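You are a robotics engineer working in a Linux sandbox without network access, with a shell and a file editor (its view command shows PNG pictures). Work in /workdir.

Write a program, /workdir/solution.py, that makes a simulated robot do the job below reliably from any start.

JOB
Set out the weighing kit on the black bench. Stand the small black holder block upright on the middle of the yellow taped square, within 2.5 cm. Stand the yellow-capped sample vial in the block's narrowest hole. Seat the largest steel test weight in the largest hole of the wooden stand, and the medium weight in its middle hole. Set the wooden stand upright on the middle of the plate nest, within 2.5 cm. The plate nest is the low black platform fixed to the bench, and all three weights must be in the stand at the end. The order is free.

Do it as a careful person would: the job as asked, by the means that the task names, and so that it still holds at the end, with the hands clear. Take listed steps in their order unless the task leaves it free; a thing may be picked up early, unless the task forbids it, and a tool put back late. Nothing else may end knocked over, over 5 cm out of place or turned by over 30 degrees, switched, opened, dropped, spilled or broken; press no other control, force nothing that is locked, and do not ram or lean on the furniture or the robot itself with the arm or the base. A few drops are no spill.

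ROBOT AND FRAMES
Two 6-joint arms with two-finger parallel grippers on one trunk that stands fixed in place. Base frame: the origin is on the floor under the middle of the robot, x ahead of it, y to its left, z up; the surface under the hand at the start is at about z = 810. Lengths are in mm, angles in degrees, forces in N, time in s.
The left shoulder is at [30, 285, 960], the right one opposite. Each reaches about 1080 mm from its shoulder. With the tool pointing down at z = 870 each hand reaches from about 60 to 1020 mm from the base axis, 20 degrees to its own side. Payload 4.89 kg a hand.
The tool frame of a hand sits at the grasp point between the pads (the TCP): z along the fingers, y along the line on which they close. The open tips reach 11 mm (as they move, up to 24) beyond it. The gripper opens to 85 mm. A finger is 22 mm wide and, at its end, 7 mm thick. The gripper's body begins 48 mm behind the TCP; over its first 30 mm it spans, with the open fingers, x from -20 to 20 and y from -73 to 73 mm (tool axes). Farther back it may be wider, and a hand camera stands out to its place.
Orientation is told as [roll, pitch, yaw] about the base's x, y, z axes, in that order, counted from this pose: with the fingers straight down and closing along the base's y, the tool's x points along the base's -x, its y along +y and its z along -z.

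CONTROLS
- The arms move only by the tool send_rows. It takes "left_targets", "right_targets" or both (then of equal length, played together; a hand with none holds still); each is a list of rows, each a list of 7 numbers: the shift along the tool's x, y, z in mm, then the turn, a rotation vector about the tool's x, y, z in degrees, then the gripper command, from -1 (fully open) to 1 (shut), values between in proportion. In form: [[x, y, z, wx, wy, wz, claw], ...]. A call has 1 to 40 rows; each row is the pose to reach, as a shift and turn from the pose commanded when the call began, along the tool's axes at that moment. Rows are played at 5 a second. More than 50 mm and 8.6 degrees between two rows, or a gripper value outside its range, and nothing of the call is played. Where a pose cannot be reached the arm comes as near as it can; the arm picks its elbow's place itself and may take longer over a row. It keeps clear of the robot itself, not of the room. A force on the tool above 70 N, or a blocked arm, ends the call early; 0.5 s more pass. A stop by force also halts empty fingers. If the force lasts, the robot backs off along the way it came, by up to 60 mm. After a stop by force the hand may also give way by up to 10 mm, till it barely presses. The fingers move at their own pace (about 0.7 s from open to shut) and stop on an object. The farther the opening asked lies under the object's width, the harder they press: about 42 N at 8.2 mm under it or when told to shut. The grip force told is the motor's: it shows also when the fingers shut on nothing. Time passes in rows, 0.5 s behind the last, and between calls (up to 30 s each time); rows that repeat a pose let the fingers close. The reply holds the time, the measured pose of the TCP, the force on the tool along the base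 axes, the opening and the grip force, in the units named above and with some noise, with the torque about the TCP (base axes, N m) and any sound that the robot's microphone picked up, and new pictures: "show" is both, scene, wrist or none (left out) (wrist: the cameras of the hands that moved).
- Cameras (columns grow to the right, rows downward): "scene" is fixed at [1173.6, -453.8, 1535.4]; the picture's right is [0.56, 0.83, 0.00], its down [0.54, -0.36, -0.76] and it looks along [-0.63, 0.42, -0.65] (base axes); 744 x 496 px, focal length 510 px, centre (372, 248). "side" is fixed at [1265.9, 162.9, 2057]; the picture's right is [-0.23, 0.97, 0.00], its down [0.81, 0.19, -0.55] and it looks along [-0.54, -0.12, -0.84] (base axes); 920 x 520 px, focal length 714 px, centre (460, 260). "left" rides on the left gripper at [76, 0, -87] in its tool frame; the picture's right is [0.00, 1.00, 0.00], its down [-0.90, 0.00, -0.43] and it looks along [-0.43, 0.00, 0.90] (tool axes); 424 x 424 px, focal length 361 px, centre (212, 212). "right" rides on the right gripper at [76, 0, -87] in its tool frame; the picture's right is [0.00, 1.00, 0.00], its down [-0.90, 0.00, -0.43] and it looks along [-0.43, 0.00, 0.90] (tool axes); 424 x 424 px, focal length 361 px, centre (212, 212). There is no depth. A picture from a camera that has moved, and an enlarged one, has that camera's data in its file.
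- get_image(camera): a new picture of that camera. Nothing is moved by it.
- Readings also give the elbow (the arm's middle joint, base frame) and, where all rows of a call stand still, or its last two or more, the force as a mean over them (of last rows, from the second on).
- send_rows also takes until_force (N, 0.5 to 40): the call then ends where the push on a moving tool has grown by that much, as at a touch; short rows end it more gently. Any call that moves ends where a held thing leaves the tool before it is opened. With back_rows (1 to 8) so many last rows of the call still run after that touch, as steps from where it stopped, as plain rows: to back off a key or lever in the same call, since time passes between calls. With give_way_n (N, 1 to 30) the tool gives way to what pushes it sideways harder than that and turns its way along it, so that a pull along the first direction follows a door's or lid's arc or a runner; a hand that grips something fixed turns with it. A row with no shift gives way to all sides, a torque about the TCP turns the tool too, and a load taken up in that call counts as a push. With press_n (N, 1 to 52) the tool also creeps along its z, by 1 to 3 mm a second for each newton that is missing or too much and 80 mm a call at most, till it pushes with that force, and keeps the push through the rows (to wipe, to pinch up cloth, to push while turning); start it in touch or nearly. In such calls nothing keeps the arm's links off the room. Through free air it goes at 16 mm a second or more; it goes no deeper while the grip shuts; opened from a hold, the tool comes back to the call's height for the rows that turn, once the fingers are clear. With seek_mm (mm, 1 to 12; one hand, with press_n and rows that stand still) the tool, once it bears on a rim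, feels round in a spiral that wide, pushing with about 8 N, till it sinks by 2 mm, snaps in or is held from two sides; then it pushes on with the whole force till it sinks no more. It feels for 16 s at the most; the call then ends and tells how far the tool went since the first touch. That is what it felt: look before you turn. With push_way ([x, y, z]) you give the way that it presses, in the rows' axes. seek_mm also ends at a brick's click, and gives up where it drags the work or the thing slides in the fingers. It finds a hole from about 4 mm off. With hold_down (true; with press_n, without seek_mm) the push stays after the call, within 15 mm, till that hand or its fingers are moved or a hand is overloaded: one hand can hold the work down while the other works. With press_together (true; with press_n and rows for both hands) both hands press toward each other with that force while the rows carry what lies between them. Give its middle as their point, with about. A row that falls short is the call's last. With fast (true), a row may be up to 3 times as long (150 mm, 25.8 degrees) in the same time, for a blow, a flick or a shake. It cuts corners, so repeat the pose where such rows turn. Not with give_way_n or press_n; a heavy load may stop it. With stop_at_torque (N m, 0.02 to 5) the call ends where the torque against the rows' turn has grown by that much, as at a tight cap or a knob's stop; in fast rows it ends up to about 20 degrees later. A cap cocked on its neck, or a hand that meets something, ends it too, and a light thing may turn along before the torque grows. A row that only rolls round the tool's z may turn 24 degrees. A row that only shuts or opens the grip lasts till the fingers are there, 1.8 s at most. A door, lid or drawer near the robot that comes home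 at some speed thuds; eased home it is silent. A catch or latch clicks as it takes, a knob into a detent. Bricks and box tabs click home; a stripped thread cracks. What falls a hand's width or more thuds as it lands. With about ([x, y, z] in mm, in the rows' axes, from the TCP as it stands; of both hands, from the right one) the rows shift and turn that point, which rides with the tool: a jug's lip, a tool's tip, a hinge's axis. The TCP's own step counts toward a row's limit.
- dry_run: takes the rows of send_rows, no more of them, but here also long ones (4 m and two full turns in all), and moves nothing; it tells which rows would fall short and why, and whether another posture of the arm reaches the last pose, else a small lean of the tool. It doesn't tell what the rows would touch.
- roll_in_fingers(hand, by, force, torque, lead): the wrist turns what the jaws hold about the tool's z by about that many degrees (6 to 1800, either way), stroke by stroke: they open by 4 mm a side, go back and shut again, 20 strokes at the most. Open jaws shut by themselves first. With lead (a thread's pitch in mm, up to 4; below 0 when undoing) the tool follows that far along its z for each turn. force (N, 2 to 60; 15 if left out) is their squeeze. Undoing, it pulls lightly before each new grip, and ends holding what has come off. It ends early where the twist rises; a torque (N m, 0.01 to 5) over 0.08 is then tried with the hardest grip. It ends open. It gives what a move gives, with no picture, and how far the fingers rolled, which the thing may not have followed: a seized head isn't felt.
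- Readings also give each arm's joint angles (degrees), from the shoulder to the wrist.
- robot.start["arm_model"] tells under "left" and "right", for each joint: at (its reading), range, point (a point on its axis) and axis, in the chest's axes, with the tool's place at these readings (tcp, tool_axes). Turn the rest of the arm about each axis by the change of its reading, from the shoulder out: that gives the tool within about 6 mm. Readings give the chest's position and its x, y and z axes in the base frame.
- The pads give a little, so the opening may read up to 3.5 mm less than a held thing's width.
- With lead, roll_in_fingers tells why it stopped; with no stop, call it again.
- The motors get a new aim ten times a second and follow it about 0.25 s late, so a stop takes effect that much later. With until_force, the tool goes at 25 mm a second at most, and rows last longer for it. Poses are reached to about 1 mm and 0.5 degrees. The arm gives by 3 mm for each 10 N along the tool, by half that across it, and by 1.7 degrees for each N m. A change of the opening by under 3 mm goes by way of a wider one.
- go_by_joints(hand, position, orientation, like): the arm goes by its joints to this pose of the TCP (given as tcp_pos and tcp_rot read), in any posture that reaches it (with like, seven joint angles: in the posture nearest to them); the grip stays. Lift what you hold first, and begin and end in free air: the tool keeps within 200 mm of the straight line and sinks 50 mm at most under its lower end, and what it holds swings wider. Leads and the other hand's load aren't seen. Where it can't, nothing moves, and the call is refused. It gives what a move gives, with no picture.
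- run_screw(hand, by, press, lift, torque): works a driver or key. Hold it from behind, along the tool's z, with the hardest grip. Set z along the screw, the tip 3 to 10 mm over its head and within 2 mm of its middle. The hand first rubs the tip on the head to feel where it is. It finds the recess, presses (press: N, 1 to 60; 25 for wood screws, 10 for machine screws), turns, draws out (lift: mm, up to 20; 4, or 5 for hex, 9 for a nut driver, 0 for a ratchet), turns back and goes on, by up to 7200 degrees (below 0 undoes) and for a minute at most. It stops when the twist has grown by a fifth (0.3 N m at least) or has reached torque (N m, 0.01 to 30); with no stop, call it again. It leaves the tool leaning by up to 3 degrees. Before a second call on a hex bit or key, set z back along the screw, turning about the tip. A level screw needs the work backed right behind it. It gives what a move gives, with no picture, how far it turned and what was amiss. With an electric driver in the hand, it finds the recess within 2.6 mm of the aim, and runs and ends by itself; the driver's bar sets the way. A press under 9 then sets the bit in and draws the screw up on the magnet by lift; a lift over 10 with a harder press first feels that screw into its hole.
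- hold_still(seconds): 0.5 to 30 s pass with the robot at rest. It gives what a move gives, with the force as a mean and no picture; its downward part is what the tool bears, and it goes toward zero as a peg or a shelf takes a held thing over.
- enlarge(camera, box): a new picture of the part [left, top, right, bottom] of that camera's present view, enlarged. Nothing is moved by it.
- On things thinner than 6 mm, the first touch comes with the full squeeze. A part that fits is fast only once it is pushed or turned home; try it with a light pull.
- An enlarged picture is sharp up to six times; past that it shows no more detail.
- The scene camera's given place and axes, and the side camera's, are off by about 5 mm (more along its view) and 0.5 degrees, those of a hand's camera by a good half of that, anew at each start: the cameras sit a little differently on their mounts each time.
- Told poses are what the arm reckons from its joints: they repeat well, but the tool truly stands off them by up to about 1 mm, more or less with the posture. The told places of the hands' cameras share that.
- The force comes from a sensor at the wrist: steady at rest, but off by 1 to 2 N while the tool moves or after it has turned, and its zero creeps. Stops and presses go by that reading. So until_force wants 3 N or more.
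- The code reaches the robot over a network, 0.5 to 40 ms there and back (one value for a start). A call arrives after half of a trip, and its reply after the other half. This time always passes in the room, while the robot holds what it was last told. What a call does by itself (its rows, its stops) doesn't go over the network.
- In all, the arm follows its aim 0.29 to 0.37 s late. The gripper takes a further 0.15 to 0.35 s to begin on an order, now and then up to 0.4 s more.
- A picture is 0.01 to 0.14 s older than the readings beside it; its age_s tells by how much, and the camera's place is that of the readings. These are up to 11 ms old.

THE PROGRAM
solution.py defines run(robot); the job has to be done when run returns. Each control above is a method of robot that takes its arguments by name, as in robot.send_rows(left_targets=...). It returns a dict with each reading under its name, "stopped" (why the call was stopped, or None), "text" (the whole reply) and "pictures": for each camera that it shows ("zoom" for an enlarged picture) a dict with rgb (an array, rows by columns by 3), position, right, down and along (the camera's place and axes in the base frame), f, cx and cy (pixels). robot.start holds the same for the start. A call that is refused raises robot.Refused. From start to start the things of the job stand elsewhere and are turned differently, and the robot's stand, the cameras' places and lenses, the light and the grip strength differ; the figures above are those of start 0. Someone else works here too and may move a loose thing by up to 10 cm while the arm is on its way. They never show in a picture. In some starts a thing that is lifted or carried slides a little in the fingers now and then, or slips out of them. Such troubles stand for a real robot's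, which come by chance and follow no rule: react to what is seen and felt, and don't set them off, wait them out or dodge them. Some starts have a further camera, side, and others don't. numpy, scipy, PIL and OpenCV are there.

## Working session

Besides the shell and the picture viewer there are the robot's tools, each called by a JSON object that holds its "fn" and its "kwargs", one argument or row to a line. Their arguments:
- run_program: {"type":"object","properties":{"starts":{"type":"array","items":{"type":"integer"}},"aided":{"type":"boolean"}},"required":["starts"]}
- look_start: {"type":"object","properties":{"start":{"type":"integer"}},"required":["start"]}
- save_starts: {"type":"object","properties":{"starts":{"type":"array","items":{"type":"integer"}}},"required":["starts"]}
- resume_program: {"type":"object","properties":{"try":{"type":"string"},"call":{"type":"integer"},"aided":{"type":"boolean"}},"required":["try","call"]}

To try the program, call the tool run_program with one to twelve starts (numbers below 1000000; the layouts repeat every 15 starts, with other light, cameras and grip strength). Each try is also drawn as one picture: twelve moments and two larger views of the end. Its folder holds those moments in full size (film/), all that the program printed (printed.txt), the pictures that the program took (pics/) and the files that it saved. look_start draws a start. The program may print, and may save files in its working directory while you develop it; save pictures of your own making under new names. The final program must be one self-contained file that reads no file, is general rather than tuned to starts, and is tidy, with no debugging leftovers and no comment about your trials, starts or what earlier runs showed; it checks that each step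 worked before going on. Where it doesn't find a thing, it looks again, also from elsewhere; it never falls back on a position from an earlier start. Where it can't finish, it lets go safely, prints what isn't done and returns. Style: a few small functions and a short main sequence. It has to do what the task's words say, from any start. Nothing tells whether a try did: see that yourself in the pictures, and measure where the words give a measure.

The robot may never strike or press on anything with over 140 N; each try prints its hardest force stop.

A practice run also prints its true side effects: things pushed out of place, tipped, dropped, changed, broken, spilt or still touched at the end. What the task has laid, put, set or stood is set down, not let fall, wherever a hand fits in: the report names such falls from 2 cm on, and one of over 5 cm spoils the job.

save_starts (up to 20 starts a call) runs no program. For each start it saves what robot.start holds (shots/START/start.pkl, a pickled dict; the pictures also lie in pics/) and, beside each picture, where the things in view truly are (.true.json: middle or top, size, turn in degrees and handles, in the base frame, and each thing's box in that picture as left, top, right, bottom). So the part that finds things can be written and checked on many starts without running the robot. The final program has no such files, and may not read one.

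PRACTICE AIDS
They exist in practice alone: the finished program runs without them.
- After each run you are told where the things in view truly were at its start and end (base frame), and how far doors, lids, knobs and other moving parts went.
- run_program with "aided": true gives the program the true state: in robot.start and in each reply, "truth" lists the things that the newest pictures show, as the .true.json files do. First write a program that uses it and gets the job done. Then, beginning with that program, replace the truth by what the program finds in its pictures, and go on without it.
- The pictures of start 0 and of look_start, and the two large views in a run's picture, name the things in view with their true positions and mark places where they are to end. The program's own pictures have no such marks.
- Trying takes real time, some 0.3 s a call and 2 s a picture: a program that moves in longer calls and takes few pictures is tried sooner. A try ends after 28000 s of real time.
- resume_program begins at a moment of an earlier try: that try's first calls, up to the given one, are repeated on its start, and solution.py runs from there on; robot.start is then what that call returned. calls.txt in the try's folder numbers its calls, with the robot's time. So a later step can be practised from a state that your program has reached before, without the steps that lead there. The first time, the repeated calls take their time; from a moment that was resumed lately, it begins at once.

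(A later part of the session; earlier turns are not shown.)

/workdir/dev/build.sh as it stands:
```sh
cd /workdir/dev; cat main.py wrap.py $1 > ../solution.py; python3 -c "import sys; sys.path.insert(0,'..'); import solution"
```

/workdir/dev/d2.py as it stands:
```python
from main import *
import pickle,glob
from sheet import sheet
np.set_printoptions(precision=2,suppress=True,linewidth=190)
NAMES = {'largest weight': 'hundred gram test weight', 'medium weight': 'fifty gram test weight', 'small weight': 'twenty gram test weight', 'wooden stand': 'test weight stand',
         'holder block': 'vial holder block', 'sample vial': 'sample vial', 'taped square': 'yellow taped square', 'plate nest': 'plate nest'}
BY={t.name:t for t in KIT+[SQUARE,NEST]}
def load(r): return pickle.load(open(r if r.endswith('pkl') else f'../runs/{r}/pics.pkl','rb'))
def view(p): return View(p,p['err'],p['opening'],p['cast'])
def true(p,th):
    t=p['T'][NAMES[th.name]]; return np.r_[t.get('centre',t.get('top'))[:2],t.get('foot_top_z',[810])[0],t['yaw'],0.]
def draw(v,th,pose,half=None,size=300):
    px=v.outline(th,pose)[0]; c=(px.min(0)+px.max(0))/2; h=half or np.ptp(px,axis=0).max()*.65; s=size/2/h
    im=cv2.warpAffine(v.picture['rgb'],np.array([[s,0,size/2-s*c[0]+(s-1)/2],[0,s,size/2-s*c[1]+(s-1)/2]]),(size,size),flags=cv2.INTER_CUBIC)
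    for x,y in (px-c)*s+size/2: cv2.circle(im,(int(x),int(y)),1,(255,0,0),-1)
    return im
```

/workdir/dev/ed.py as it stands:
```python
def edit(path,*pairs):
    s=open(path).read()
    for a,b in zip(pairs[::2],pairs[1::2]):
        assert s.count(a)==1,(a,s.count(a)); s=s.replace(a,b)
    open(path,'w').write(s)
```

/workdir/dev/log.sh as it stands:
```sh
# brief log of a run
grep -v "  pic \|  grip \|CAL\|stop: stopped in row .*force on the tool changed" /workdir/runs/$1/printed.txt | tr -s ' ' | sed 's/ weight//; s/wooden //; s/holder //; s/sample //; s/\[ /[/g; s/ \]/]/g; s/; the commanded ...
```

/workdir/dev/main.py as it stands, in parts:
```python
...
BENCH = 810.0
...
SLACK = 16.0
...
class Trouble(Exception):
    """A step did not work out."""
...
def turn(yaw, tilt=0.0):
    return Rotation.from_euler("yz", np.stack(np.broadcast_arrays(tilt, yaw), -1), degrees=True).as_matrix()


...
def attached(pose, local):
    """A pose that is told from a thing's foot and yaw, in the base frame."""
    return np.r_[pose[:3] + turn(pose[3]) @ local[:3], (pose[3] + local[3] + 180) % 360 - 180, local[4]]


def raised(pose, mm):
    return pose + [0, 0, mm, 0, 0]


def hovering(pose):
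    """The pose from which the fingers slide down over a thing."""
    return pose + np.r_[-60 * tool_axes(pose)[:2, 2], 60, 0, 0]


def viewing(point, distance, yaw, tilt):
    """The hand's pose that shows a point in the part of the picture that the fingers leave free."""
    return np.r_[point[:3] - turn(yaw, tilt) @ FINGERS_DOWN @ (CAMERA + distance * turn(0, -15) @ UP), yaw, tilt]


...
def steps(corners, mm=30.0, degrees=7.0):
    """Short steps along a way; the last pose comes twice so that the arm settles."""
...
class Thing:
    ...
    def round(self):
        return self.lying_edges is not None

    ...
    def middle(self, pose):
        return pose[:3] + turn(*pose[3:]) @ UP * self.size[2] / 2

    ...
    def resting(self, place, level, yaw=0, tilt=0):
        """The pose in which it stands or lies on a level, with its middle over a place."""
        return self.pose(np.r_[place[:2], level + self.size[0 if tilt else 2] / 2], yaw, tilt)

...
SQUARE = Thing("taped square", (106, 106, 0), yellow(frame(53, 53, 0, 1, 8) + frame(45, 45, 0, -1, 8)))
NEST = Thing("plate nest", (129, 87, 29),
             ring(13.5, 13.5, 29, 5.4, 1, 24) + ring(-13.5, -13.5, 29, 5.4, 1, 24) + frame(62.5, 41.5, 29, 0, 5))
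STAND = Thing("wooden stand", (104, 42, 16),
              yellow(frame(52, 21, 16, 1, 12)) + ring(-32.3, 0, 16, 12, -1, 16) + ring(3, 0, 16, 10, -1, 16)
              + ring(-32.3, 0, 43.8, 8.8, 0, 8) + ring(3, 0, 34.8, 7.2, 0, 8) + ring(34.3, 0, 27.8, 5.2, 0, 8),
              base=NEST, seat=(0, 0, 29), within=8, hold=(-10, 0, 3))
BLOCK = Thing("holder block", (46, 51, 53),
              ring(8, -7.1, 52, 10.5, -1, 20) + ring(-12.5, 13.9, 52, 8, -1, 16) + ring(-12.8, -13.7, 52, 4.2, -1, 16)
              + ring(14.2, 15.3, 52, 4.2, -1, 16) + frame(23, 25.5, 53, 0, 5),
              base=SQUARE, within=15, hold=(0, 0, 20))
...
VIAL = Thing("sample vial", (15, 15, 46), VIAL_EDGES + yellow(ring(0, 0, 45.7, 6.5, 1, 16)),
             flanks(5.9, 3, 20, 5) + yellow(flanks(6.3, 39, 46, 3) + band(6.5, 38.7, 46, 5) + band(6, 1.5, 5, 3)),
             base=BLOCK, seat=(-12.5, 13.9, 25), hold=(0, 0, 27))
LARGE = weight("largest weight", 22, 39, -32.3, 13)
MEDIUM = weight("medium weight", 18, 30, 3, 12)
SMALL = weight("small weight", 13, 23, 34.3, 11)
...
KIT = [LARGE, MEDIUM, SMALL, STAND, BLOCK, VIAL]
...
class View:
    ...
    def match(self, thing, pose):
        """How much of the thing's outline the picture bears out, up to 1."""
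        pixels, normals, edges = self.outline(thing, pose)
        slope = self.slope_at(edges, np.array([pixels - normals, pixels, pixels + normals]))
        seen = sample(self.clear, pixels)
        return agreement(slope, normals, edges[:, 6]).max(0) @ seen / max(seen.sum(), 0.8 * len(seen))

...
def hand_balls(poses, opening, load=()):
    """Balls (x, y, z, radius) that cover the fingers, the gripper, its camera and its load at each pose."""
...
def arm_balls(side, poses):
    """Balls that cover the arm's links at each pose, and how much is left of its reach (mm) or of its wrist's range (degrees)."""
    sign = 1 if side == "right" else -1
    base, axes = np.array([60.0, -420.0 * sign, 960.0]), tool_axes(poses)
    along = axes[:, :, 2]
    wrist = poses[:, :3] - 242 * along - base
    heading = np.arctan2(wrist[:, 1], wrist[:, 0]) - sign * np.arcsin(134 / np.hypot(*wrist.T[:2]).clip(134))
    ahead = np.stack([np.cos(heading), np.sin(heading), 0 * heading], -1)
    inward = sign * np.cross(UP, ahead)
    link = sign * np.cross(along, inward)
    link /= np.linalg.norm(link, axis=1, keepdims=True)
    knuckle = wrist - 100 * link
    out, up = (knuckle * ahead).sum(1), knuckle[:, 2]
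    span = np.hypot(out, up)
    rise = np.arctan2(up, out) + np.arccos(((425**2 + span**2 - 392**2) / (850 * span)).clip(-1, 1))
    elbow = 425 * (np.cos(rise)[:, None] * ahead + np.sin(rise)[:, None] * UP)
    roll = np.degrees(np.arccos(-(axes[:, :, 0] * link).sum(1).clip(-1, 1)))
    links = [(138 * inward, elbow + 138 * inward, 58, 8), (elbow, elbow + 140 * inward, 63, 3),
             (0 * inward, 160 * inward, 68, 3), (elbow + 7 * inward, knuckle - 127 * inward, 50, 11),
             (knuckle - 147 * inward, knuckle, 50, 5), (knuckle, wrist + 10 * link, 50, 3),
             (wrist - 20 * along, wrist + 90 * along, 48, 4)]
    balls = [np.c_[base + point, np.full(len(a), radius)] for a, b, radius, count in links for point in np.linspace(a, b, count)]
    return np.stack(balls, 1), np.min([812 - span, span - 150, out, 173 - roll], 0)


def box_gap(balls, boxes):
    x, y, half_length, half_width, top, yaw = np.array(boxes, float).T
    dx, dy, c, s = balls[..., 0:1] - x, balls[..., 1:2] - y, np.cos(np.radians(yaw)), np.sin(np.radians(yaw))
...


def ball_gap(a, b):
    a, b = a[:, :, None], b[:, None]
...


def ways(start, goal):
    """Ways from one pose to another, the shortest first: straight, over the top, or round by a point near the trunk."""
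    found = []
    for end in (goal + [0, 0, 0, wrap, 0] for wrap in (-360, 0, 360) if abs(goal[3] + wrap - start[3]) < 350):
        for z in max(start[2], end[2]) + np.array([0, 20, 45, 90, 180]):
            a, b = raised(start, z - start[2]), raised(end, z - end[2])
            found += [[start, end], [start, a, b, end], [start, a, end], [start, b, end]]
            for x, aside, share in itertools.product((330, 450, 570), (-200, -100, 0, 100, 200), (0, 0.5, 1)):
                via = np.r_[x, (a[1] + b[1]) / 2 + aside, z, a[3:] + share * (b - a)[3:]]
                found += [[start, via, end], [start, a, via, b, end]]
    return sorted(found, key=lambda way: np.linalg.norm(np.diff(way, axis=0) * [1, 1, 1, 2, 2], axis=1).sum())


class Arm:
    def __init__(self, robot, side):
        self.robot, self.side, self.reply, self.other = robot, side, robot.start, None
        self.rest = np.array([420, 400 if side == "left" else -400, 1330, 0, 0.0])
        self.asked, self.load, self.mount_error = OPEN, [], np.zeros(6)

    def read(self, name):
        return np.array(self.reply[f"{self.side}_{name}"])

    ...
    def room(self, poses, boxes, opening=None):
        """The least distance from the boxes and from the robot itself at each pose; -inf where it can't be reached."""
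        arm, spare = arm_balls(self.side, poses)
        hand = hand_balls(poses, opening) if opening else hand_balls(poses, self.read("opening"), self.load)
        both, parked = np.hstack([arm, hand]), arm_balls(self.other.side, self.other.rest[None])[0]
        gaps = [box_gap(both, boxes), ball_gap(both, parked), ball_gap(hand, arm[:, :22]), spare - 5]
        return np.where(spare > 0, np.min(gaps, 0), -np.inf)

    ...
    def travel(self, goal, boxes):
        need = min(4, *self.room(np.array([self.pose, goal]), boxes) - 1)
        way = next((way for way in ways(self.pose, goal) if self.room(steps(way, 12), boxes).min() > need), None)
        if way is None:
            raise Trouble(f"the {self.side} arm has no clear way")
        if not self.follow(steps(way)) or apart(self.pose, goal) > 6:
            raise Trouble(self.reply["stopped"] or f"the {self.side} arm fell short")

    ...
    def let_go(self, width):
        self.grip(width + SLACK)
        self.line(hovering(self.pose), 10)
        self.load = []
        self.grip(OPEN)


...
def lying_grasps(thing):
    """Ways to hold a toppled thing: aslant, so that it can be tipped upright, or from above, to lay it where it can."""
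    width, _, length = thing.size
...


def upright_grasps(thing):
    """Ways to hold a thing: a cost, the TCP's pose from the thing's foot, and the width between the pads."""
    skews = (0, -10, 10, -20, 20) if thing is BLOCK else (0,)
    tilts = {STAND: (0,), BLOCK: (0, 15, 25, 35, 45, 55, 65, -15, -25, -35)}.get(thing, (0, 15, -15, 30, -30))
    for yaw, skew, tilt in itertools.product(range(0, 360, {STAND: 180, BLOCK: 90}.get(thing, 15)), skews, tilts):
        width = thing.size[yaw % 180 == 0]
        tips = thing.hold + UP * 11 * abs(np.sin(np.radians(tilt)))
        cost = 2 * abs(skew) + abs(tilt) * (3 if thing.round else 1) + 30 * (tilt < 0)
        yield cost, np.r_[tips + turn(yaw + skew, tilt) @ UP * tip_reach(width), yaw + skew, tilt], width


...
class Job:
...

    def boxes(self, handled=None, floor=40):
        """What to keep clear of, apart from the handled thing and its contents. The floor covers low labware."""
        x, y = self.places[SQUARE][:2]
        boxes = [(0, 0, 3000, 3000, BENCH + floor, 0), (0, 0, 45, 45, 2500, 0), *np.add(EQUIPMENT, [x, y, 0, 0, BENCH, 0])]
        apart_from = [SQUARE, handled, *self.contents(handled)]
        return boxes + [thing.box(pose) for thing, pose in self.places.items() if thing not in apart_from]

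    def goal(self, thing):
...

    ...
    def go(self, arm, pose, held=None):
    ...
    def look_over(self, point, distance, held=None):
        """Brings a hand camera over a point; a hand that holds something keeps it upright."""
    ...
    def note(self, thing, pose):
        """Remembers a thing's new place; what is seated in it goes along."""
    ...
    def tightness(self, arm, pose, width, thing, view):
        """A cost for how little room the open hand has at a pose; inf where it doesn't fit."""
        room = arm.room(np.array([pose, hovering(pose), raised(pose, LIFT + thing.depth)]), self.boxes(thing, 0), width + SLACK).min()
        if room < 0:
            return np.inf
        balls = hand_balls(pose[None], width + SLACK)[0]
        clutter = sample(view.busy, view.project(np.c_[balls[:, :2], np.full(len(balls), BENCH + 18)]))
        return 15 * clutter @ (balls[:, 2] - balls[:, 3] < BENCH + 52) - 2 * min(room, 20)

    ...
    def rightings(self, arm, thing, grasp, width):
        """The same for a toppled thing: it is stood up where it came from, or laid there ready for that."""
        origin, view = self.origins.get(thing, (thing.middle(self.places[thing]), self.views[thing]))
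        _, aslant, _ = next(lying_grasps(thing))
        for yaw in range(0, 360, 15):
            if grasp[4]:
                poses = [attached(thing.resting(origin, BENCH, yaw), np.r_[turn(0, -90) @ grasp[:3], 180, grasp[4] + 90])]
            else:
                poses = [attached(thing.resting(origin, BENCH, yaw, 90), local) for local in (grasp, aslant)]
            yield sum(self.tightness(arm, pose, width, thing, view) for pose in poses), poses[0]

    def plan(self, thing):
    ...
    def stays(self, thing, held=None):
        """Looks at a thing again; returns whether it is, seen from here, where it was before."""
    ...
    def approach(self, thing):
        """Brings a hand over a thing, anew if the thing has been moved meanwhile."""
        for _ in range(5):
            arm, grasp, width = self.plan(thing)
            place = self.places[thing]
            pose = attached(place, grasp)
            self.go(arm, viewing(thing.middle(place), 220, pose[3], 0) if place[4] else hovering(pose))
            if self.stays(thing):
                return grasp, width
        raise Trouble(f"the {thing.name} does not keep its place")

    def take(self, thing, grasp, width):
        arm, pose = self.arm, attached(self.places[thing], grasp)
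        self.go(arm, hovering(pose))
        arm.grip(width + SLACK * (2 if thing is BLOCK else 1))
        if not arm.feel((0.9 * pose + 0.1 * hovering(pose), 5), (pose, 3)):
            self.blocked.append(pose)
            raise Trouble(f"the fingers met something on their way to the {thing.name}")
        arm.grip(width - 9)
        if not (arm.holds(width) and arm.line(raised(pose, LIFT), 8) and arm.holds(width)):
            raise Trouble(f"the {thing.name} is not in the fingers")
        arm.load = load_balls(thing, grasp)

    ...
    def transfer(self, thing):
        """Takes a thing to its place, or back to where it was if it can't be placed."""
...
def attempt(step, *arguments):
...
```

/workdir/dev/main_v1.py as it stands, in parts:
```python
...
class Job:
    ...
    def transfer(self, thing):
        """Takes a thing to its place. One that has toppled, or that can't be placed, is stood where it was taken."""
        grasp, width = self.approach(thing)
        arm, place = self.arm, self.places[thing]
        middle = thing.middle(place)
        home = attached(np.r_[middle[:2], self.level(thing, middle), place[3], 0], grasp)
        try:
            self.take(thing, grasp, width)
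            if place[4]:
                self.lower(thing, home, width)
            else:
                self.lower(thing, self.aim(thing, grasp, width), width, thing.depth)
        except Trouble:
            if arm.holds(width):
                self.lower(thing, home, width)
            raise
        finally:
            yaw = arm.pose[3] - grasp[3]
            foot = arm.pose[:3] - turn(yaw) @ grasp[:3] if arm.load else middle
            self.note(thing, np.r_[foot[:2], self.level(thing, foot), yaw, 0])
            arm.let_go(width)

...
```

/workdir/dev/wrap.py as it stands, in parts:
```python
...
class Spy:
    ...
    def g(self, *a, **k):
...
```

```bash
cd /workdir; rm -rf runs/*/pics; cat > dev/odd.sh <<'EOF'
# only the unusual lines of runs
for d in /workdir/runs/$1*; do echo "== $(basename $d)"; sh /workdir/dev/log.sh $(basename $d) ${2:-130} | grep -v " spot [a-z ]* \[\|kit is set\|^ $" | grep -v "PLAN .* 0\.\]$" | awk '/LOWERED/{match($0,/off \[[^]]*\]/); split(substr($0,RSTART+5,RLENGTH-6),o," "); if (o[3]<2 && o[3]>-2 && o[1]*o[1]+o[2]*o[2]<2) next} {k=$0; sub(/^\[[0-9]+ [0-9]+s\]/,"",k); if (k!=p) print; p=k}' | sed 's/stop: stopped in row 3 .* it sank.*/SEEK/'; done
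EOF
sh dev/odd.sh 014;  python3 dev/scores.py '014*' | sed 's/np.True_/T/'
```

```text
== 014_start1
[93 132s] spot largest NO true [272. 24. 816. 69. 0.]
[154 224s] PLAN block left [858.2 -143. 854.3 129.9 25.] [0. 9.2 44.3 90. 25.]
[169 264s] LOWERED block off [0.4 -0.3 4.2] open 46.0 30.2 F [0.2 -0.2 0.5] true [492. -10. 810. 30. 1.]
[196 312s] LOWERED vial off [-0.1 0.3 2.8] open 14.4 27.3 F [0.5 -0.1 0.7] true [474. -4. 835. -34. 1.]
== 014_start10
[190 291s] SEEK
== 014_start6
[145 206s] PLAN block left [883.9 58.3 853.1 -5.3 -15.] [-5.4 0. 43.1 0. -15.]
== 014_start7
the largest is not in the fingers
[82 107s] spot largest NO true [490. -371. 810. 158. 0.]
no room to take the stand
[166 197s] PLAN block right [1078.9 -435.6 854.1 158.4 35.] [-4.3 -11.7 44.1 250. 35.]
[189 233s] PLAN vial right [608.9 -529.8 863.5 90. 15.] [0. 6.3 53.5 90. 15.]
[207 269s] SEEK
[207 269s] LOWERED vial off [-2. 1.4 1.4] open 14.3 28.2 F [-0.5 -0.2 0.7] true [515. -308. 837. -120. 1.]
no room to take the stand
Not in place: stand
== 014_start8
[90 126s] SEEK
[135 175s] spot small NO true [212. -81. 816. -90. 0.]
[164 229s] PLAN block right [932.4 -51.6 853.4 149.4 35.] [11.8 2.1 43.4 10. 35.]
[203 307s] SEEK
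[203 307s] LOWERED vial off [1.7 -0.6 0.6] open 14.8 28.5 F [0.4 0.2 0.7] true [506. -72. 836. 87. 0.]
== 014_start9
[87 124s] LOWERED largest off [0.2 -0.2 2.2] open 21.7 16.4 F [0.2 -0.4 0.8] true [357. 24. 816. 8. 0.]
[152 210s] PLAN block right [893.9 -141.6 853.1 110.8 45.] [-2.7 15.1 43.1 100. 45.]
[176 257s] PLAN vial right [610.3 -288.9 863.7 0. -30.] [-12.2 0. 53.7 0. -30.]
the vial slipped out
[205 293s] spot vial NO true [315. 16. 808. 74. 90.]
[222 311s] PLAN vial left [318.8 12.6 838.3 164.1 -35.] [27. -0. 20.8 180. -35.]
[242 357s] PLAN vial right [610.6 -288.9 863.7 0. -30.] [-12.2 0. 53.7 0. -30.]
('holder block', 810, T) 50 score min/med/max 0.68 0.87 0.97 err max 1.9 margin 0.68 ('014_start9', 123)
('largest weight', 810, T) 20 score min/med/max 0.79 0.91 0.96 err max 1.8 margin 0.19 ('014_start10', 46)
('largest weight', 816, T) 7 score min/med/max 0.60 0.67 0.76 err max 1.6 margin 0.60 ('014_start10', 54)
('largest weight', 845, T) 5 score min/med/max 0.60 0.69 0.79 err max 0.8 margin 0.60 ('014_start6', 92)
('medium weight', 810, T) 18 score min/med/max 0.81 0.88 0.95 err max 3.0 margin 0.04 ('014_start1', 59)
('medium weight', 816, T) 7 score min/med/max 0.59 0.64 0.70 err max 1.8 margin 0.59 ('014_start10', 64)
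('medium weight', 845, T) 5 score min/med/max 0.73 0.75 0.80 err max 0.8 margin 0.73 ('014_start10', 101)
('plate nest', 810, T) 6 score min/med/max 0.74 0.81 0.83 err max 4.5 margin 0.74 ('014_start6', 33)
('sample vial', 'lying', T) 2 score min/med/max 0.94 0.94 0.94 err max 23.1 margin 0.94 ('014_start9', 113)
('sample vial', 810, T) 20 score min/med/max 0.84 0.93 0.98 err max 1.4 margin 0.84 ('014_start6', 81)
('sample vial', 835, T) 12 score min/med/max 0.73 0.86 0.94 err max 1.3 margin 0.73 ('014_start9', 125)
('small weight', 816, T) 7 score min/med/max 0.63 0.68 0.81 err max 1.7 margin 0.63 ('014_start10', 68)
('small weight', 845, T) 5 score min/med/max 0.64 0.64 0.69 err max 2.1 margin 0.64 ('014_start9', 138)
('wooden stand', 810, T) 69 score min/med/max 0.60 0.74 0.86 err max 2.5 margin 0.60 ('014_start9', 72)
('wooden stand', 839, T) 25 score min/med/max 0.69 0.80 0.84 err max 1.8 margin 0.69 ('014_start1', 77)
```

```bash
cd /workdir/dev; cat > t3.py <<'EOF'
from d2 import *
class R: start={f'{s}_{k}':v for s in('left','right') for k,v in dict(tcp_pos=[420,400 if s=='left' else -400,1330],tcp_rot=[0,0,0],opening=85).items()}
j=Job(R)
j.places={SQUARE:np.array([492,-310,810,0,0.]),NEST:np.array([734,-147,810,-90,0.]),STAND:np.array([281,-334,810,-90,0.])}
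for arm in j.arms:
  for yaw in (90,-90):
    for tilt in (0,15,-15,30,-30):
      for pose in (np.array([281,-324,835,yaw,tilt]),np.array([734,-137,869,yaw,tilt])):
        poses=np.array([pose,hovering(pose),raised(pose,72)],float)
        a,sp=arm_balls(arm.side,poses); h=hand_balls(poses,58); both=np.hstack([a,h]); pk=arm_balls(arm.other.side,arm.other.rest[None])[0]
        print(arm.side,pose,np.array([box_gap(both,j.boxes(STAND,0)).min(),ball_gap(both,pk).min(),ball_gap(h,a[:,:22]).min(),sp.min()]),end=' | ')
      print()
EOF
python3 t3.py
```

```text
left [ 281 -324  835   90    0] [-18.95  38.66 198.32  19.49] | left [ 734 -137  869   90    0] [  7.   336.09 182.48  16.08] | 
left [ 281 -324  835   90   15] [  0.67  28.05 213.35  20.92] | left [ 734 -137  869   90   15] [  7.   360.99 208.24  55.15] | 
left [ 281 -324  835   90  -15] [-33.2   47.8  164.1   16.37] | left [ 734 -137  869   90  -15] [  7.   278.16 139.19 -34.09] | 
left [ 281 -324  835   90   30] [  4.41  26.34 215.85  20.7 ] | left [ 734 -137  869   90   30] [  7.41 382.99 224.56  56.57] | 
left [ 281 -324  835   90  -30] [-36.52  52.23 103.   -33.91] | left [ 734 -137  869   90  -30] [  7.41 253.22 116.61 -87.63] | 
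left [ 281 -324  835  -90    0] [-18.95  38.66 168.9  121.17] | left [ 734 -137  869  -90    0] [  7.   336.09 154.84  16.08] | 
left [ 281 -324  835  -90   15] [-33.2   47.8  129.01  43.88] | left [ 734 -137  869  -90   15] [  7.   278.16 109.   -34.09] | 
left [ 281 -324  835  -90  -15] [  0.67  28.05 198.43 144.47] | left [ 734 -137  869  -90  -15] [  7.   360.99 195.68  58.45] | 
left [ 281 -324  835  -90   30] [-36.52  52.23  67.74 -33.91] | left [ 734 -137  869  -90   30] [  7.41 253.22  87.62 -87.63] | 
left [ 281 -324  835  -90  -30] [  4.41  26.34 215.85 143.96] | left [ 734 -137  869  -90  -30] [  7.41 382.99 224.56  97.91] | 
right [ 281 -324  835   90    0] [  5.46 389.59  61.5    4.08] | right [ 734 -137  869   90    0] [  7.   402.76 193.27  95.21] | 
right [ 281 -324  835   90   15] [  4.4  397.7   89.33  26.56] | right [ 734 -137  869   90   15] [  7.   405.98 162.19 100.52] | 
right [ 281 -324  835   90  -15] [  4.4  303.1   18.51  -4.84] | right [ 734 -137  869   90  -15] [  7.   397.56 213.95  89.15] | 
right [ 281 -324  835   90   30] [  4.41 375.08 110.46  58.15] | right [ 734 -137  869   90   30] [  7.41 383.73 128.73  90.67] | 
right [ 281 -324  835   90  -30] [  4.41 259.44 -11.05  -1.95] | right [ 734 -137  869   90  -30] [  7.41 394.81 225.32  82.8 ] | 
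right [ 281 -324  835  -90    0] [  5.46 389.59  61.5    4.08] | right [ 734 -137  869  -90    0] [  7.   402.76 198.58  70.79] | 
right [ 281 -324  835  -90   15] [  4.4  303.1   18.51  -4.84] | right [ 734 -137  869  -90   15] [  7.   397.56 213.95  75.54] | 
right [ 281 -324  835  -90  -15] [  4.4  397.7   89.33  26.56] | right [ 734 -137  869  -90  -15] [  7.   405.98 180.13  64.31] | 
right [ 281 -324  835  -90   30] [  4.41 259.44 -11.05  -1.95] | right [ 734 -137  869  -90   30] [  7.41 394.81 225.32  80.26] | 
right [ 281 -324  835  -90  -30] [  4.41 375.08 110.46  55.43] | right [ 734 -137  869  -90  -30] [  7.41 383.73 154.81  56.72] | 
```

```bash
cd /workdir/dev; python3 - <<'EOF'
from ed import edit
edit('main.py','span - 150','span - 135',
'''    tilts = {STAND: (0,), BLOCK: (0, 15, 25, 35, 45, 55, 65, -15, -25, -35)}.get(thing, (0, 15, -15, 30, -30))
''','''    tilts = (0, 15, 25, 35, 45, 55, 65, -15, -25, -35) if thing is BLOCK else (0, 15, -15, 30, -30)
''','(3 if thing.round else 1)','(1 if thing is BLOCK else 3)',
'''width + SLACK).min()
        if room < 0:''','''width + SLACK)
        if room.min() < 0:''','- 2 * min(room, 20)','- room.clip(None, 20).sum()')
EOF
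cat > mc.py <<'EOF'
from d2 import *
import json,sys,collections,time
class R: start={f'{s}_{k}':v for s in('left','right') for k,v in dict(tcp_pos=[420,400 if s=='left' else -400,1330],tcp_rot=[0,0,0],opening=85).items()}
class V:
    busy=np.zeros((9,9),np.float32)
    def project(s,p): return p[:,:2]
WORST=[]
def follow(a,path,**k):
    p=path[-1]; a.reply=dict(a.reply,**{f'{a.side}_tcp_pos':p[:3],f'{a.side}_tcp_rot':[0,p[4],(p[3]+180)%360-180]}); return True
def grip(a,o): a.reply=dict(a.reply,**{f'{a.side}_opening':min(85,o)})
_t=Arm.travel
def travel(a,g,b):
    WORST.append((a.room(g[None],b[1:])[0],g)); _t(a,g,b)
Arm.follow=follow; Arm.grip=grip; Arm.holds=lambda a,w:True; Arm.travel=travel
Job.stays=lambda *a,**k:True
def layout(n):
    T={}
    for f in glob.glob(f'../shots/{n}/pics/*.true.json'):
        d=json.load(open(f)); d=d if isinstance(d,list) else d['things']
        for t in d:
            if t['name']=='sample vial' and t['foot_top_z'][0]>811: continue
            T[t['name']]=t
    P={th:true({'T':T},th) for th in KIT+[SQUARE,NEST] if NAMES[th.name] in T}; P[NEST][2]=810
    P[SMALL]=attached(P[STAND],np.r_[SMALL.seat,0,0])
    return P
if __name__=='__main__':
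  rng=np.random.default_rng(int(sys.argv[1])); C=collections.Counter()
  for rep in range(int(sys.argv[2])):
    for n in range(15):
        j=Job(R); j.places=layout(n); j.views=collections.defaultdict(V)
        for th in (LARGE,MEDIUM,STAND,BLOCK,VIAL):
            if th not in j.places: continue
            p0=j.places[th]; lying=th.round and rng.random()<.5
            for k in range(100):
                a=rng.uniform(0,7); p=p0+np.r_[np.cos(a),np.sin(a),0,0,0]*rng.uniform(50,100); p[3]+=rng.uniform(-20,20)
                if lying: p=th.resting(p+rng.random()*(j.goal(th)-p0),810,rng.uniform(0,360),90); j.origins[th]=p0,V()
                if p[0]>200 and box_gap(np.array([[[*th.middle(p)[:2],820,0]]]),j.boxes(th)[1:])>max(th.size)*.6+5: break
            j.note(th,p); kind=th.name+' lying'*lying
            for k in range(3):
                WORST.clear(); t=time.time()
                try:
                    before=j.places[th]; j.transfer(th); w=min(WORST,key=lambda x:x[0])
                    if w[0]<-3: print('tight',n,kind,before,w)
                    if not before[4]: C[kind,'ok']+=1; break
                    if abs(j.arm.pose[4])<1: C[kind,'turned']+=1; break
                except Trouble as e: print(n,kind,before,'rel',(before-j.places[SQUARE])[:2],e,WORST[-1:]); C[kind,'fail']+=1; break
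            j.note(th,j.goal(th)+[0,0,0,rng.uniform(0,360)*(th is BLOCK),0])
  print(sorted(C.items()))
EOF
time (python3 mc.py 1 3 > mc1.txt 2>&1 & python3 mc.py 2 3 > mc2.txt 2>&1; wait); cat mc1.txt mc2.txt | tr -s ' ' | cut -c1-420
```

```text
4 holder block [ 989.69 -159.89 810. 149.75 0. ] rel [ 497.69 -249.89] the right arm has no clear way [(np.float64(16.505643258865234), array([ 972.29, -189.71, 914.31, -120.25, 25. ]))]
7 sample vial lying [ 590.22 -599.26 817.5 29.47 90. ] rel [ 98.22 -289.26] no room to take the sample vial []
4 holder block [1000.11 -66.09 810. 130.86 0. ] rel [ 508.11 -156.09] no room to take the holder block []
9 holder block [ 945.45 -243.45 810. -8.71 0. ] rel [ 453.45 -233.45] the right arm has no clear way [(np.float64(9.42908724360045), array([ 938.36, -289.77, 914.08, -98.71, 35. ]))]
9 sample vial lying [ 665.09 -235.14 817.5 48.11 90. ] rel [ 173.09 -225.14] the left arm has no clear way [(np.float64(-inf), array([ 667.72, -232.2 , 943. , -131.89, 0. ]))]
tight 2 medium weight lying [203.52 183.86 819. 14.73 90. ] (np.float64(-3.6511959903263005), array([ 199.6 , 182.83, 944.5 , -165.27, 0. ]))
4 holder block [1027.03 -120.2 810. 125.05 0. ] rel [ 535.03 -210.2 ] the right arm has no clear way [(np.float64(1.353139720158424), array([ 993.93, -167.55, 913.12, -124.95, 45. ]))]
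5 holder block [1103.75 72.99 810. 146.4 0. ] rel [ 611.75 -117.01] no room to take the holder block []
9 holder block [ 957.66 -148.83 810. -4.93 0. ] rel [ 465.66 -138.83] the right arm has no clear way [(np.float64(28.91970005760595), array([ 951.3 , -222.6 , 909.14, -94.93, 65. ]))]
[(('holder block', 'fail'), 6), (('holder block', 'ok'), 39), (('largest weight', 'ok'), 28), (('largest weight lying', 'ok'), 17), (('medium weight', 'ok'), 19), (('medium weight lying', 'ok'), 18), (('medium weight lying', 'turned'), 8), (('sample vial', 'ok'), 13), (('sample vial lying', 'fail'), 2), (('sample vial lying', 'ok'), 26), (('sample vial lying', 'turned'), 4), (('wooden stand', 'ok'), 45)]
4 holder block [1039.32 -111.87 810. 145.84 0. ] rel [ 547.32 -201.87] the right arm has no clear way [(np.float64(16.051474460813097), array([1006.88, -159.67, 913.12, -124.16, 45. ]))]
5 holder block [1049.44 -39.97 810. 165.91 0. ] rel [ 557.44 -229.97] no room to take the holder block []
9 sample vial lying [ 643.59 -195.81 817.5 262.24 90. ] rel [ 151.59 -185.81] no room to take the sample vial []
5 holder block [1061.44 1.01 810. 128.79 0. ] rel [ 569.44 -188.99] no room to take the holder block []
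7 sample vial lying [ 550.17 -337.21 817.5 354.89 90. ] rel [ 58.17 -27.21] no room to take the sample vial []
14 holder block [997.93 -97.54 810. 100.6 0. ] rel [505.93 -87.54] no room to take the holder block []
9 holder block [ 971.03 -122.1 810. 8.47 0. ] rel [ 479.03 -112.1 ] no room to take the holder block []
[(('holder block', 'fail'), 5), (('holder block', 'ok'), 40), (('largest weight', 'ok'), 28), (('largest weight lying', 'ok'), 16), (('largest weight lying', 'turned'), 1), (('medium weight', 'ok'), 24), (('medium weight lying', 'ok'), 14), (('medium weight lying', 'turned'), 7), (('sample vial', 'ok'), 15), (('sample vial lying', 'fail'), 2), (('sample vial lying', 'ok'), 15), (('sample vial lying', 'turned'), 13), 
real	6m45.091s
user	11m30.706s
sys	0m18.180s
```

```bash
cd /workdir/dev; cat > t3.py <<'EOF'
from mc import *
cases=[(4,[1000.11,-66.09,810,130.86,0]),(5,[1103.75,72.99,810,146.4,0]),(5,[1049.44,-39.97,810,165.91,0]),(5,[1061.44,1.01,810,128.79,0]),(14,[997.93,-97.54,810,100.6,0]),(9,[971.03,-122.1,810,8.47,0])]
for n,p in cases:
    j=Job(R); j.places=layout(n); p=np.array(p,float); j.places[BLOCK]=p; out=[]
    for arm in j.arms:
        for c,g,w in upright_grasps(BLOCK):
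            pose=attached(p,g); poses=np.array([pose,hovering(pose),raised(pose,72)],float)
            a,sp=arm_balls(arm.side,poses); h=hand_balls(poses,w+16); B=j.boxes(BLOCK,0)
            gs=[min(box_gap(a,[b]).min(),box_gap(h,[b]).min()) for b in B[1:]]; k=np.argmin(gs)
            out.append((min(arm.room(poses,B,w+16).min() if sp.min()>0 else 0,sp.min()-5,gs[k]),arm.side,pose,g[3],'box',k-1,round(gs[k]),'hand' if box_gap(h,[B[k+1]]).min()==gs[k] else 'arm','spare',sp))
    print(n,p,j.places[SQUARE][:2])
    for s in ('left','right'):
        for o in sorted([o for o in out if o[1]==s],key=lambda o:-o[0])[:2]: print('  ',round(o[0]),*o[1:])
EOF
python3 t3.py | tr -s ' '; ls ../shots/5/pics ../runs/010_start5/film
```

```text
4 [1000.11 -66.09 810. 130.86 0. ] [492. 90.]
 -4 left [987.19 -58.89 852.57 150.86 45. ] 20.0 box 1 9 arm spare [0.84 1.25 0.84]
 -5 left [985.14 -57.75 851.01 150.86 55. ] 20.0 box 1 0 arm spare [-0.4 0.02 -0.4 ]
 -10 right [ 992.64 -79.49 853.12 -119.14 45. ] 110.0 box 0 -10 arm spare [39.5 43.18 34.63]
 -19 right [ 991.46 -81.61 851.45 -119.14 55. ] 110.0 box 0 -19 arm spare [36.36 39.79 36.36]
5 [1103.75 72.99 810. 146.4 0. ] [492. 190.]
 -13 left [1087.09 77.02 851.01 166.4 55. ] 20.0 box 1 11 arm spare [-7.54 -5.33 -6.13]
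 -15 left [1085.32 77.45 848.81 166.4 65. ] 20.0 box 14 -15 arm spare [-5.81 -5.72 -5.81]
 -65 right [1087.92 61.32 849.14 -143.6 65. ] 70.0 box 0 -35 arm spare [-59.66 -1.39 -54.53]
 -68 right [1089.45 62.44 851.45 -143.6 55. ] 70.0 box 0 -38 arm spare [-62.91 -13.05 -61.79]
5 [1049.44 -39.97 810. 165.91 0. ] [492. 190.]
 -3 left [1033.74 -29.34 848.81 145.91 65. ] -20.0 box 14 9 arm spare [2.07 2.73 2.07]
 -4 left [1035.25 -30.36 851.01 145.91 55. ] -20.0 box 6 31 hand spare [1.33 5.63 2.6 ]
 0 right [1039.48 -54.69 851.45 -124.09 55. ] 70.0 box 6 19 hand spare [ 4.7 31.41 4.72]
 -1 right [1038.42 -56.25 849.14 -124.09 65. ] 70.0 box 6 21 hand spare [ 3.87 24.78 8.5 ]
5 [1061.44 1.01 810. 128.79 0. ] [492. 190.]
 -1 left [1046.78 9.89 851.01 148.79 55. ] 20.0 box 1 10 arm spare [4.44 5.15 4.44]
 -5 left [1045.22 10.83 848.81 148.79 65. ] 20.0 box 14 -5 arm spare [1.72 2.35 1.72]
 -13 right [1048.49 -13.78 849.14 -131.21 65. ] 100.0 box 0 7 arm spare [-7.91 15.29 -2.85]
 -13 right [1049.73 -12.36 851.45 -131.21 55. ] 100.0 box 0 11 arm spare [-8.44 20.97 -7.81]
14 [997.93 -97.54 810. 100.6 0. ] [492. -10.]
 -3 left [980.4 -94.64 851.45 170.6 55. ] 70.0 box 1 4 arm spare [1.97 2.52 1.97]
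 -11 left [982.8 -95.03 853.12 170.6 45. ] 70.0 box 1 0 arm spare [-3.68 4.18 -6.39]
 -16 right [978.53 -94.33 849.14 170.6 65. ] 70.0 box 0 -16 arm spare [5.09 6.08 5.09]
 -24 right [980.4 -94.64 851.45 170.6 55. ] 70.0 box 0 -24 arm spare [8.71 9.8 8.71]
9 [ 971.03 -122.1 810. 8.47 0. ] [492. -10.]
 -1 left [ 953.9 -121.64 851.01 178.47 55. ] 170.0 box 14 33 arm spare [ 4.23 10.56 5.37]
 -2 left [ 956.54 -119.14 852.57 168.47 45. ] 160.0 box 1 23 arm spare [3.36 3.89 3.36]
 -13 right [ 970.51 -141.76 849.14 -91.53 65. ] 260.0 box 0 -13 arm spare [14.65 12.2 11.1 ]
 -13 right [ 967.1 -141.37 849.14 -101.53 65. ] 250.0 box 0 -13 arm spare [52.97 68.38 52.72]
../runs/010_start5/film:
00_0s.png
01_25s.png
02_45s.png
03_73s.png
04_98s.png
05_116s.png
06_153s.png
07_188s.png
08_237s.png
09_301s.png
10_356s.png
11_430s.png

../shots/5/pics:
000_left.json
000_left.png
000_left.true.json
000_right.json
000_right.png
000_right.true.json
000_scene.json
000_scene.png
000_scene.true.json
000_side.json
000_side.png
000_side.true.json
```

```bash
cd /workdir/dev; python3 - <<'EOF'
from ed import edit
s=open('main.py').read()
a=s.index('def ways('); b=s.index('class Arm')
s=s[:a]+'''def length(way):
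    return np.linalg.norm(np.diff(way, axis=0) * [1, 1, 1, 2, 2], axis=1).sum()


def find_way(start, goal, clear):
    """A clear way between two poses: straight, over the top, or where trees of ways grown from both ends meet."""
    ends = [goal + [0, 0, 0, wrap, 0] for wrap in (-360, 0, 360) if abs(goal[3] + wrap - start[3]) < 360]
    plain = []
    for end, z in itertools.product(ends, max(start[2], goal[2]) + np.array([0, 20, 45, 90, 180])):
        a, b = raised(start, z - start[2]), raised(end, z - end[2])
        plain += [[start, end], [start, a, b, end], [start, a, end], [start, b, end]]
    for way in filter(clear, sorted(plain, key=length)):
        return way
    trees, random = ([[start]], [[end] for end in ends]), np.random.default_rng(0)
    for count in range(1500):
        aim = random.uniform([250, -700, BENCH + 100, start[3] - 360, -35], [1000, 700, 1400, start[3] + 360, 65])
        branches = [None, None]
        for side, stride in ((count % 2, 80), (1 - count % 2, 3000)):
            branch = min(trees[side], key=lambda way: length([way[-1], aim]))
            aim = branch[-1] + (aim - branch[-1]) * min(1, stride / length([branch[-1], aim]))
            if not clear([branch[-1], aim]):
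                break
            branches[side] = branch + [aim]
            trees[side].append(branches[side])
        else:
            return shortened(branches[0] + branches[1][-2::-1], clear)
    raise Trouble("the arm has no clear way")


def shortened(way, clear):
    onward = next((i for i in range(len(way) - 1, 1, -1) if clear([way[0], way[i]])), 1)
    return way[:1] + shortened(way[onward:], clear) if way else []


'''+s[b:]
open('main.py','w').write(s)
edit('main.py','812 - span','815 - span','spare - 5]','spare - 3]',
'''        way = next((way for way in ways(self.pose, goal) if self.room(steps(way, 12), boxes).min() > need), None)
        if way is None:
            raise Trouble(f"the {self.side} arm has no clear way")
''','''        way = find_way(self.pose, goal, lambda way: self.room(steps(way, 12, 4), boxes).min() > need)
''')
EOF
cat > t3.py <<'EOF'
from mc import *
import main
_f=main.find_way
def fw(s,g,c):
    t=time.time(); w=_f(s,g,c)
    if len(w)>2: print('   way',round(time.time()-t,1),'s',np.array(w).round().astype(int).tolist())
    return w
main.find_way=fw
cases=[(4,[1000.11,-66.09,810,130.86,0]),(5,[1049.44,-39.97,810,165.91,0]),(5,[1061.44,1.01,810,128.79,0]),(14,[997.93,-97.54,810,100.6,0]),(9,[971.03,-122.1,810,8.47,0]),
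(4,[989.69,-159.89,810,149.75,0]),(9,[945.45,-243.45,810,-8.71,0]),(4,[1027.03,-120.2,810,125.05,0]),(9,[957.66,-148.83,810,-4.93,0]),(4,[1039.32,-111.87,810,145.84,0])]
for n,p in cases:
    j=Job(R); j.places=layout(n); p=np.array(p,float); j.places[BLOCK]=p; j.views=collections.defaultdict(V)
    t=time.time(); print(n,attempt(j.transfer,BLOCK),j.arm.side,round(time.time()-t,1))
EOF
python3 t3.py | tr -d ' '
```

```text
noroomtotaketheholderblock
4Falseleft1.3
way1.3s[[420,-400,1330,0,0],[974,-201,1013,-113,45],[1012,-95,911,-124,55]]
way1.9s[[1039,-55,923,-124,55],[850,-93,1089,-78,36],[842,-24,1108,-95,35],[795,25,1131,-112,29],[532,274,1048,-100,46],[492,172,923,-90,55]]
5Trueright5.0
way0.9s[[420,400,1330,0,0],[965,91,952,147,53],[1005,35,911,149,55]]
5Trueleft2.3
noroomtotaketheholderblock
14Falseleft1.2
way1.4s[[954,-122,923,178,55],[678,-125,1032,233,20],[518,105,1054,469,30],[488,7,923,465,55]]
9Trueleft3.0
way1.0s[[420,-400,1330,0,0],[574,-58,1233,50,6],[883,-104,1021,-146,18],[942,-222,979,-117,18],[972,-190,914,-120,25]]
way1.4s[[985,-168,926,-120,25],[938,-176,975,-99,24],[799,-33,1070,-146,22],[490,81,926,-105,25]]
4Trueright4.1
way1.5s[[420,-400,1330,0,0],[697,-223,1266,-153,-1],[894,-353,1070,-120,30],[937,-342,974,-93,37],[938,-290,914,-99,35]]
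way1.4s[[944,-256,926,-99,35],[900,-255,977,-77,33],[842,-169,1093,-143,31],[489,-22,926,-105,35]]
9Trueright4.5
way1.1s[[420,-400,1330,0,0],[601,-414,1278,-144,10],[898,-107,1101,-151,37],[953,-165,1020,-102,37],[994,-168,913,-125,45]]
way2.1s[[1018,-133,925,-125,45],[967,-192,1082,-118,32],[659,-30,1173,-116,28],[488,75,925,-105,45]]
4Trueright4.7
way2.2s[[420,-400,1330,0,0],[697,-223,1266,-153,-1],[857,-192,1091,-76,52],[951,-223,909,-95,65]]
way2.2s[[956,-168,921,-95,65],[905,-258,999,-89,50],[817,-171,1117,-68,38],[489,96,992,-81,56],[497,-29,921,-75,65]]
9Trueright5.9
way1.4s[[420,-400,1330,0,0],[697,-223,1266,-153,-1],[952,-249,1013,-101,48],[1007,-160,913,-124,45]]
way1.6s[[1031,-125,925,-124,45],[915,-141,977,-87,35],[818,-45,1046,-85,36],[826,-18,1062,-121,25],[488,75,925,-105,45]]
4Trueright4.6
```

```bash
cd /workdir/dev; python3 - <<'EOF'
from ed import edit
edit('main.py',
'''        need = min(4, *self.room(np.array([self.pose, goal]), boxes) - 1)
        way = find_way(self.pose, goal, lambda way: self.room(steps(way, 12, 4), boxes).min() > need)
        if not self.follow(steps(way)) or''','''        """Goes to a pose round the boxes, keeping farther from them the farther it is from either end."""
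        ends = np.array([self.pose, goal])
        at_ends = self.room(ends, boxes).clip(-50, 5) - 3

        def clear(way):
            poses = steps(way, 12, 4)
            margin = at_ends + np.linalg.norm(poses[:, None, :3] - ends[:, :3], axis=2) / 15
            return all(self.room(poses, boxes) > margin.min(1, initial=12))

        if not self.follow(steps(find_way(*ends, clear))) or''','floor=40','floor=32')
EOF
python3 t3.py | tr -d ' ' | grep -v "^way"; cat > t4.py <<'EOF'
from mc import *
for n,p,pose in [(4,[1000.11,-66.09,810,130.86,0],[987.19,-58.89,852.57,150.86,45.]),(14,[997.93,-97.54,810,100.6,0],[980.4,-94.64,851.45,170.6,55.])]:
    j=Job(R); j.places=layout(n); p=np.array(p,float); j.places[BLOCK]=p; j.views=collections.defaultdict(V); a=j.arms[0]; pose=np.array(pose)
    poses=np.array([pose,hovering(pose),raised(pose,72)],float)
    print(a.room(poses,j.boxes(BLOCK,0),67),BLOCK.depth, [box_gap(np.hstack([arm_balls('left',poses)[0],hand_balls(poses,67)]),[b]).min().round() for b in j.boxes(BLOCK,0)][:4])
EOF
python3 t4.py
```

```text
noroomtotaketheholderblock
4Falseleft1.3
5Trueright4.9
5Trueleft3.0
noroomtotaketheholderblock
14Falseleft1.2
9Trueleft2.9
4Trueright4.8
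9Trueright4.4
4Trueright4.8
9Trueright6.0
4Trueright4.2
[-2.16 -1.75 -2.16] 0 [np.float64(25.0), np.float64(154.0), np.float64(136.0), np.float64(9.0)]
[-1.03 -0.48 -1.03] 0 [np.float64(25.0), np.float64(149.0), np.float64(146.0), np.float64(4.0)]
```

```bash
cd /workdir/dev; python3 - <<'EOF'
from ed import edit
edit('main.py','173 - roll','174 - roll','spare - 3]','spare - 2]',
'''        origin, view = self.origins.get(thing, (thing.middle(self.places[thing]), self.views[thing]))
        _, aslant, _ = next(lying_grasps(thing))
        for yaw in range(0, 360, 15):
            if grasp[4]:
                poses = [attached(thing.resting(origin, BENCH, yaw), np.r_[turn(0, -90) @ grasp[:3], 180, grasp[4] + 90])]
            else:
                poses = [attached(thing.resting(origin, BENCH, yaw, 90), local) for local in (grasp, aslant)]
            yield sum(self.tightness(arm, pose, width, thing, view) for pose in poses), poses[0]
''','''        here = thing.middle(self.places[thing]), self.views[thing]
        _, aslant, _ = next(lying_grasps(thing))
        for (cost, spot, view), yaw in itertools.product([(0, *self.origins.get(thing, here)), (80, *here)], range(0, 360, 15)):
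            level = self.level(thing, spot)
            if grasp[4]:
                poses = [attached(thing.resting(spot, level, yaw), np.r_[turn(0, -90) @ grasp[:3], 180, grasp[4] + 90])]
            else:
                poses = [attached(thing.resting(spot, level, yaw, 90), local) for local in (grasp, aslant)]
            yield cost + sum(self.tightness(arm, pose, width, thing, view) for pose in poses), poses[0]
''',
'''it is stood up where it came from, or laid there ready for that.''','''it is stood up, best where it came from, or laid there ready for that.''',
'''            pose = attached(place, grasp)
            self.go(arm, viewing(thing.middle(place), 220, pose[3], 0) if place[4] else hovering(pose))
            if self.stays(thing):
                return grasp, width
''','''            if place[4]:
                self.look_over(thing.middle(place), 220)
            else:
                self.go(arm, hovering(attached(place, grasp)))
            if self.stays(thing):
                self.go(arm, hovering(attached(self.places[thing], grasp)))
                return grasp, width
''',
'''        self.go(arm, hovering(pose))
        arm.grip(''','''        arm.grip(''',
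'- room.clip(None, 20).sum()','+ (20 - room).clip(0).sum()')
EOF
sh build.sh; grep -c "left the tool" ../runs/00[2-6]*/printed.txt | grep -v ":0"
```

```text
../runs/004_start9/printed.txt:3
../runs/005_start14/printed.txt:3
../runs/005_start6/printed.txt:3
../runs/005_start9/printed.txt:3
```

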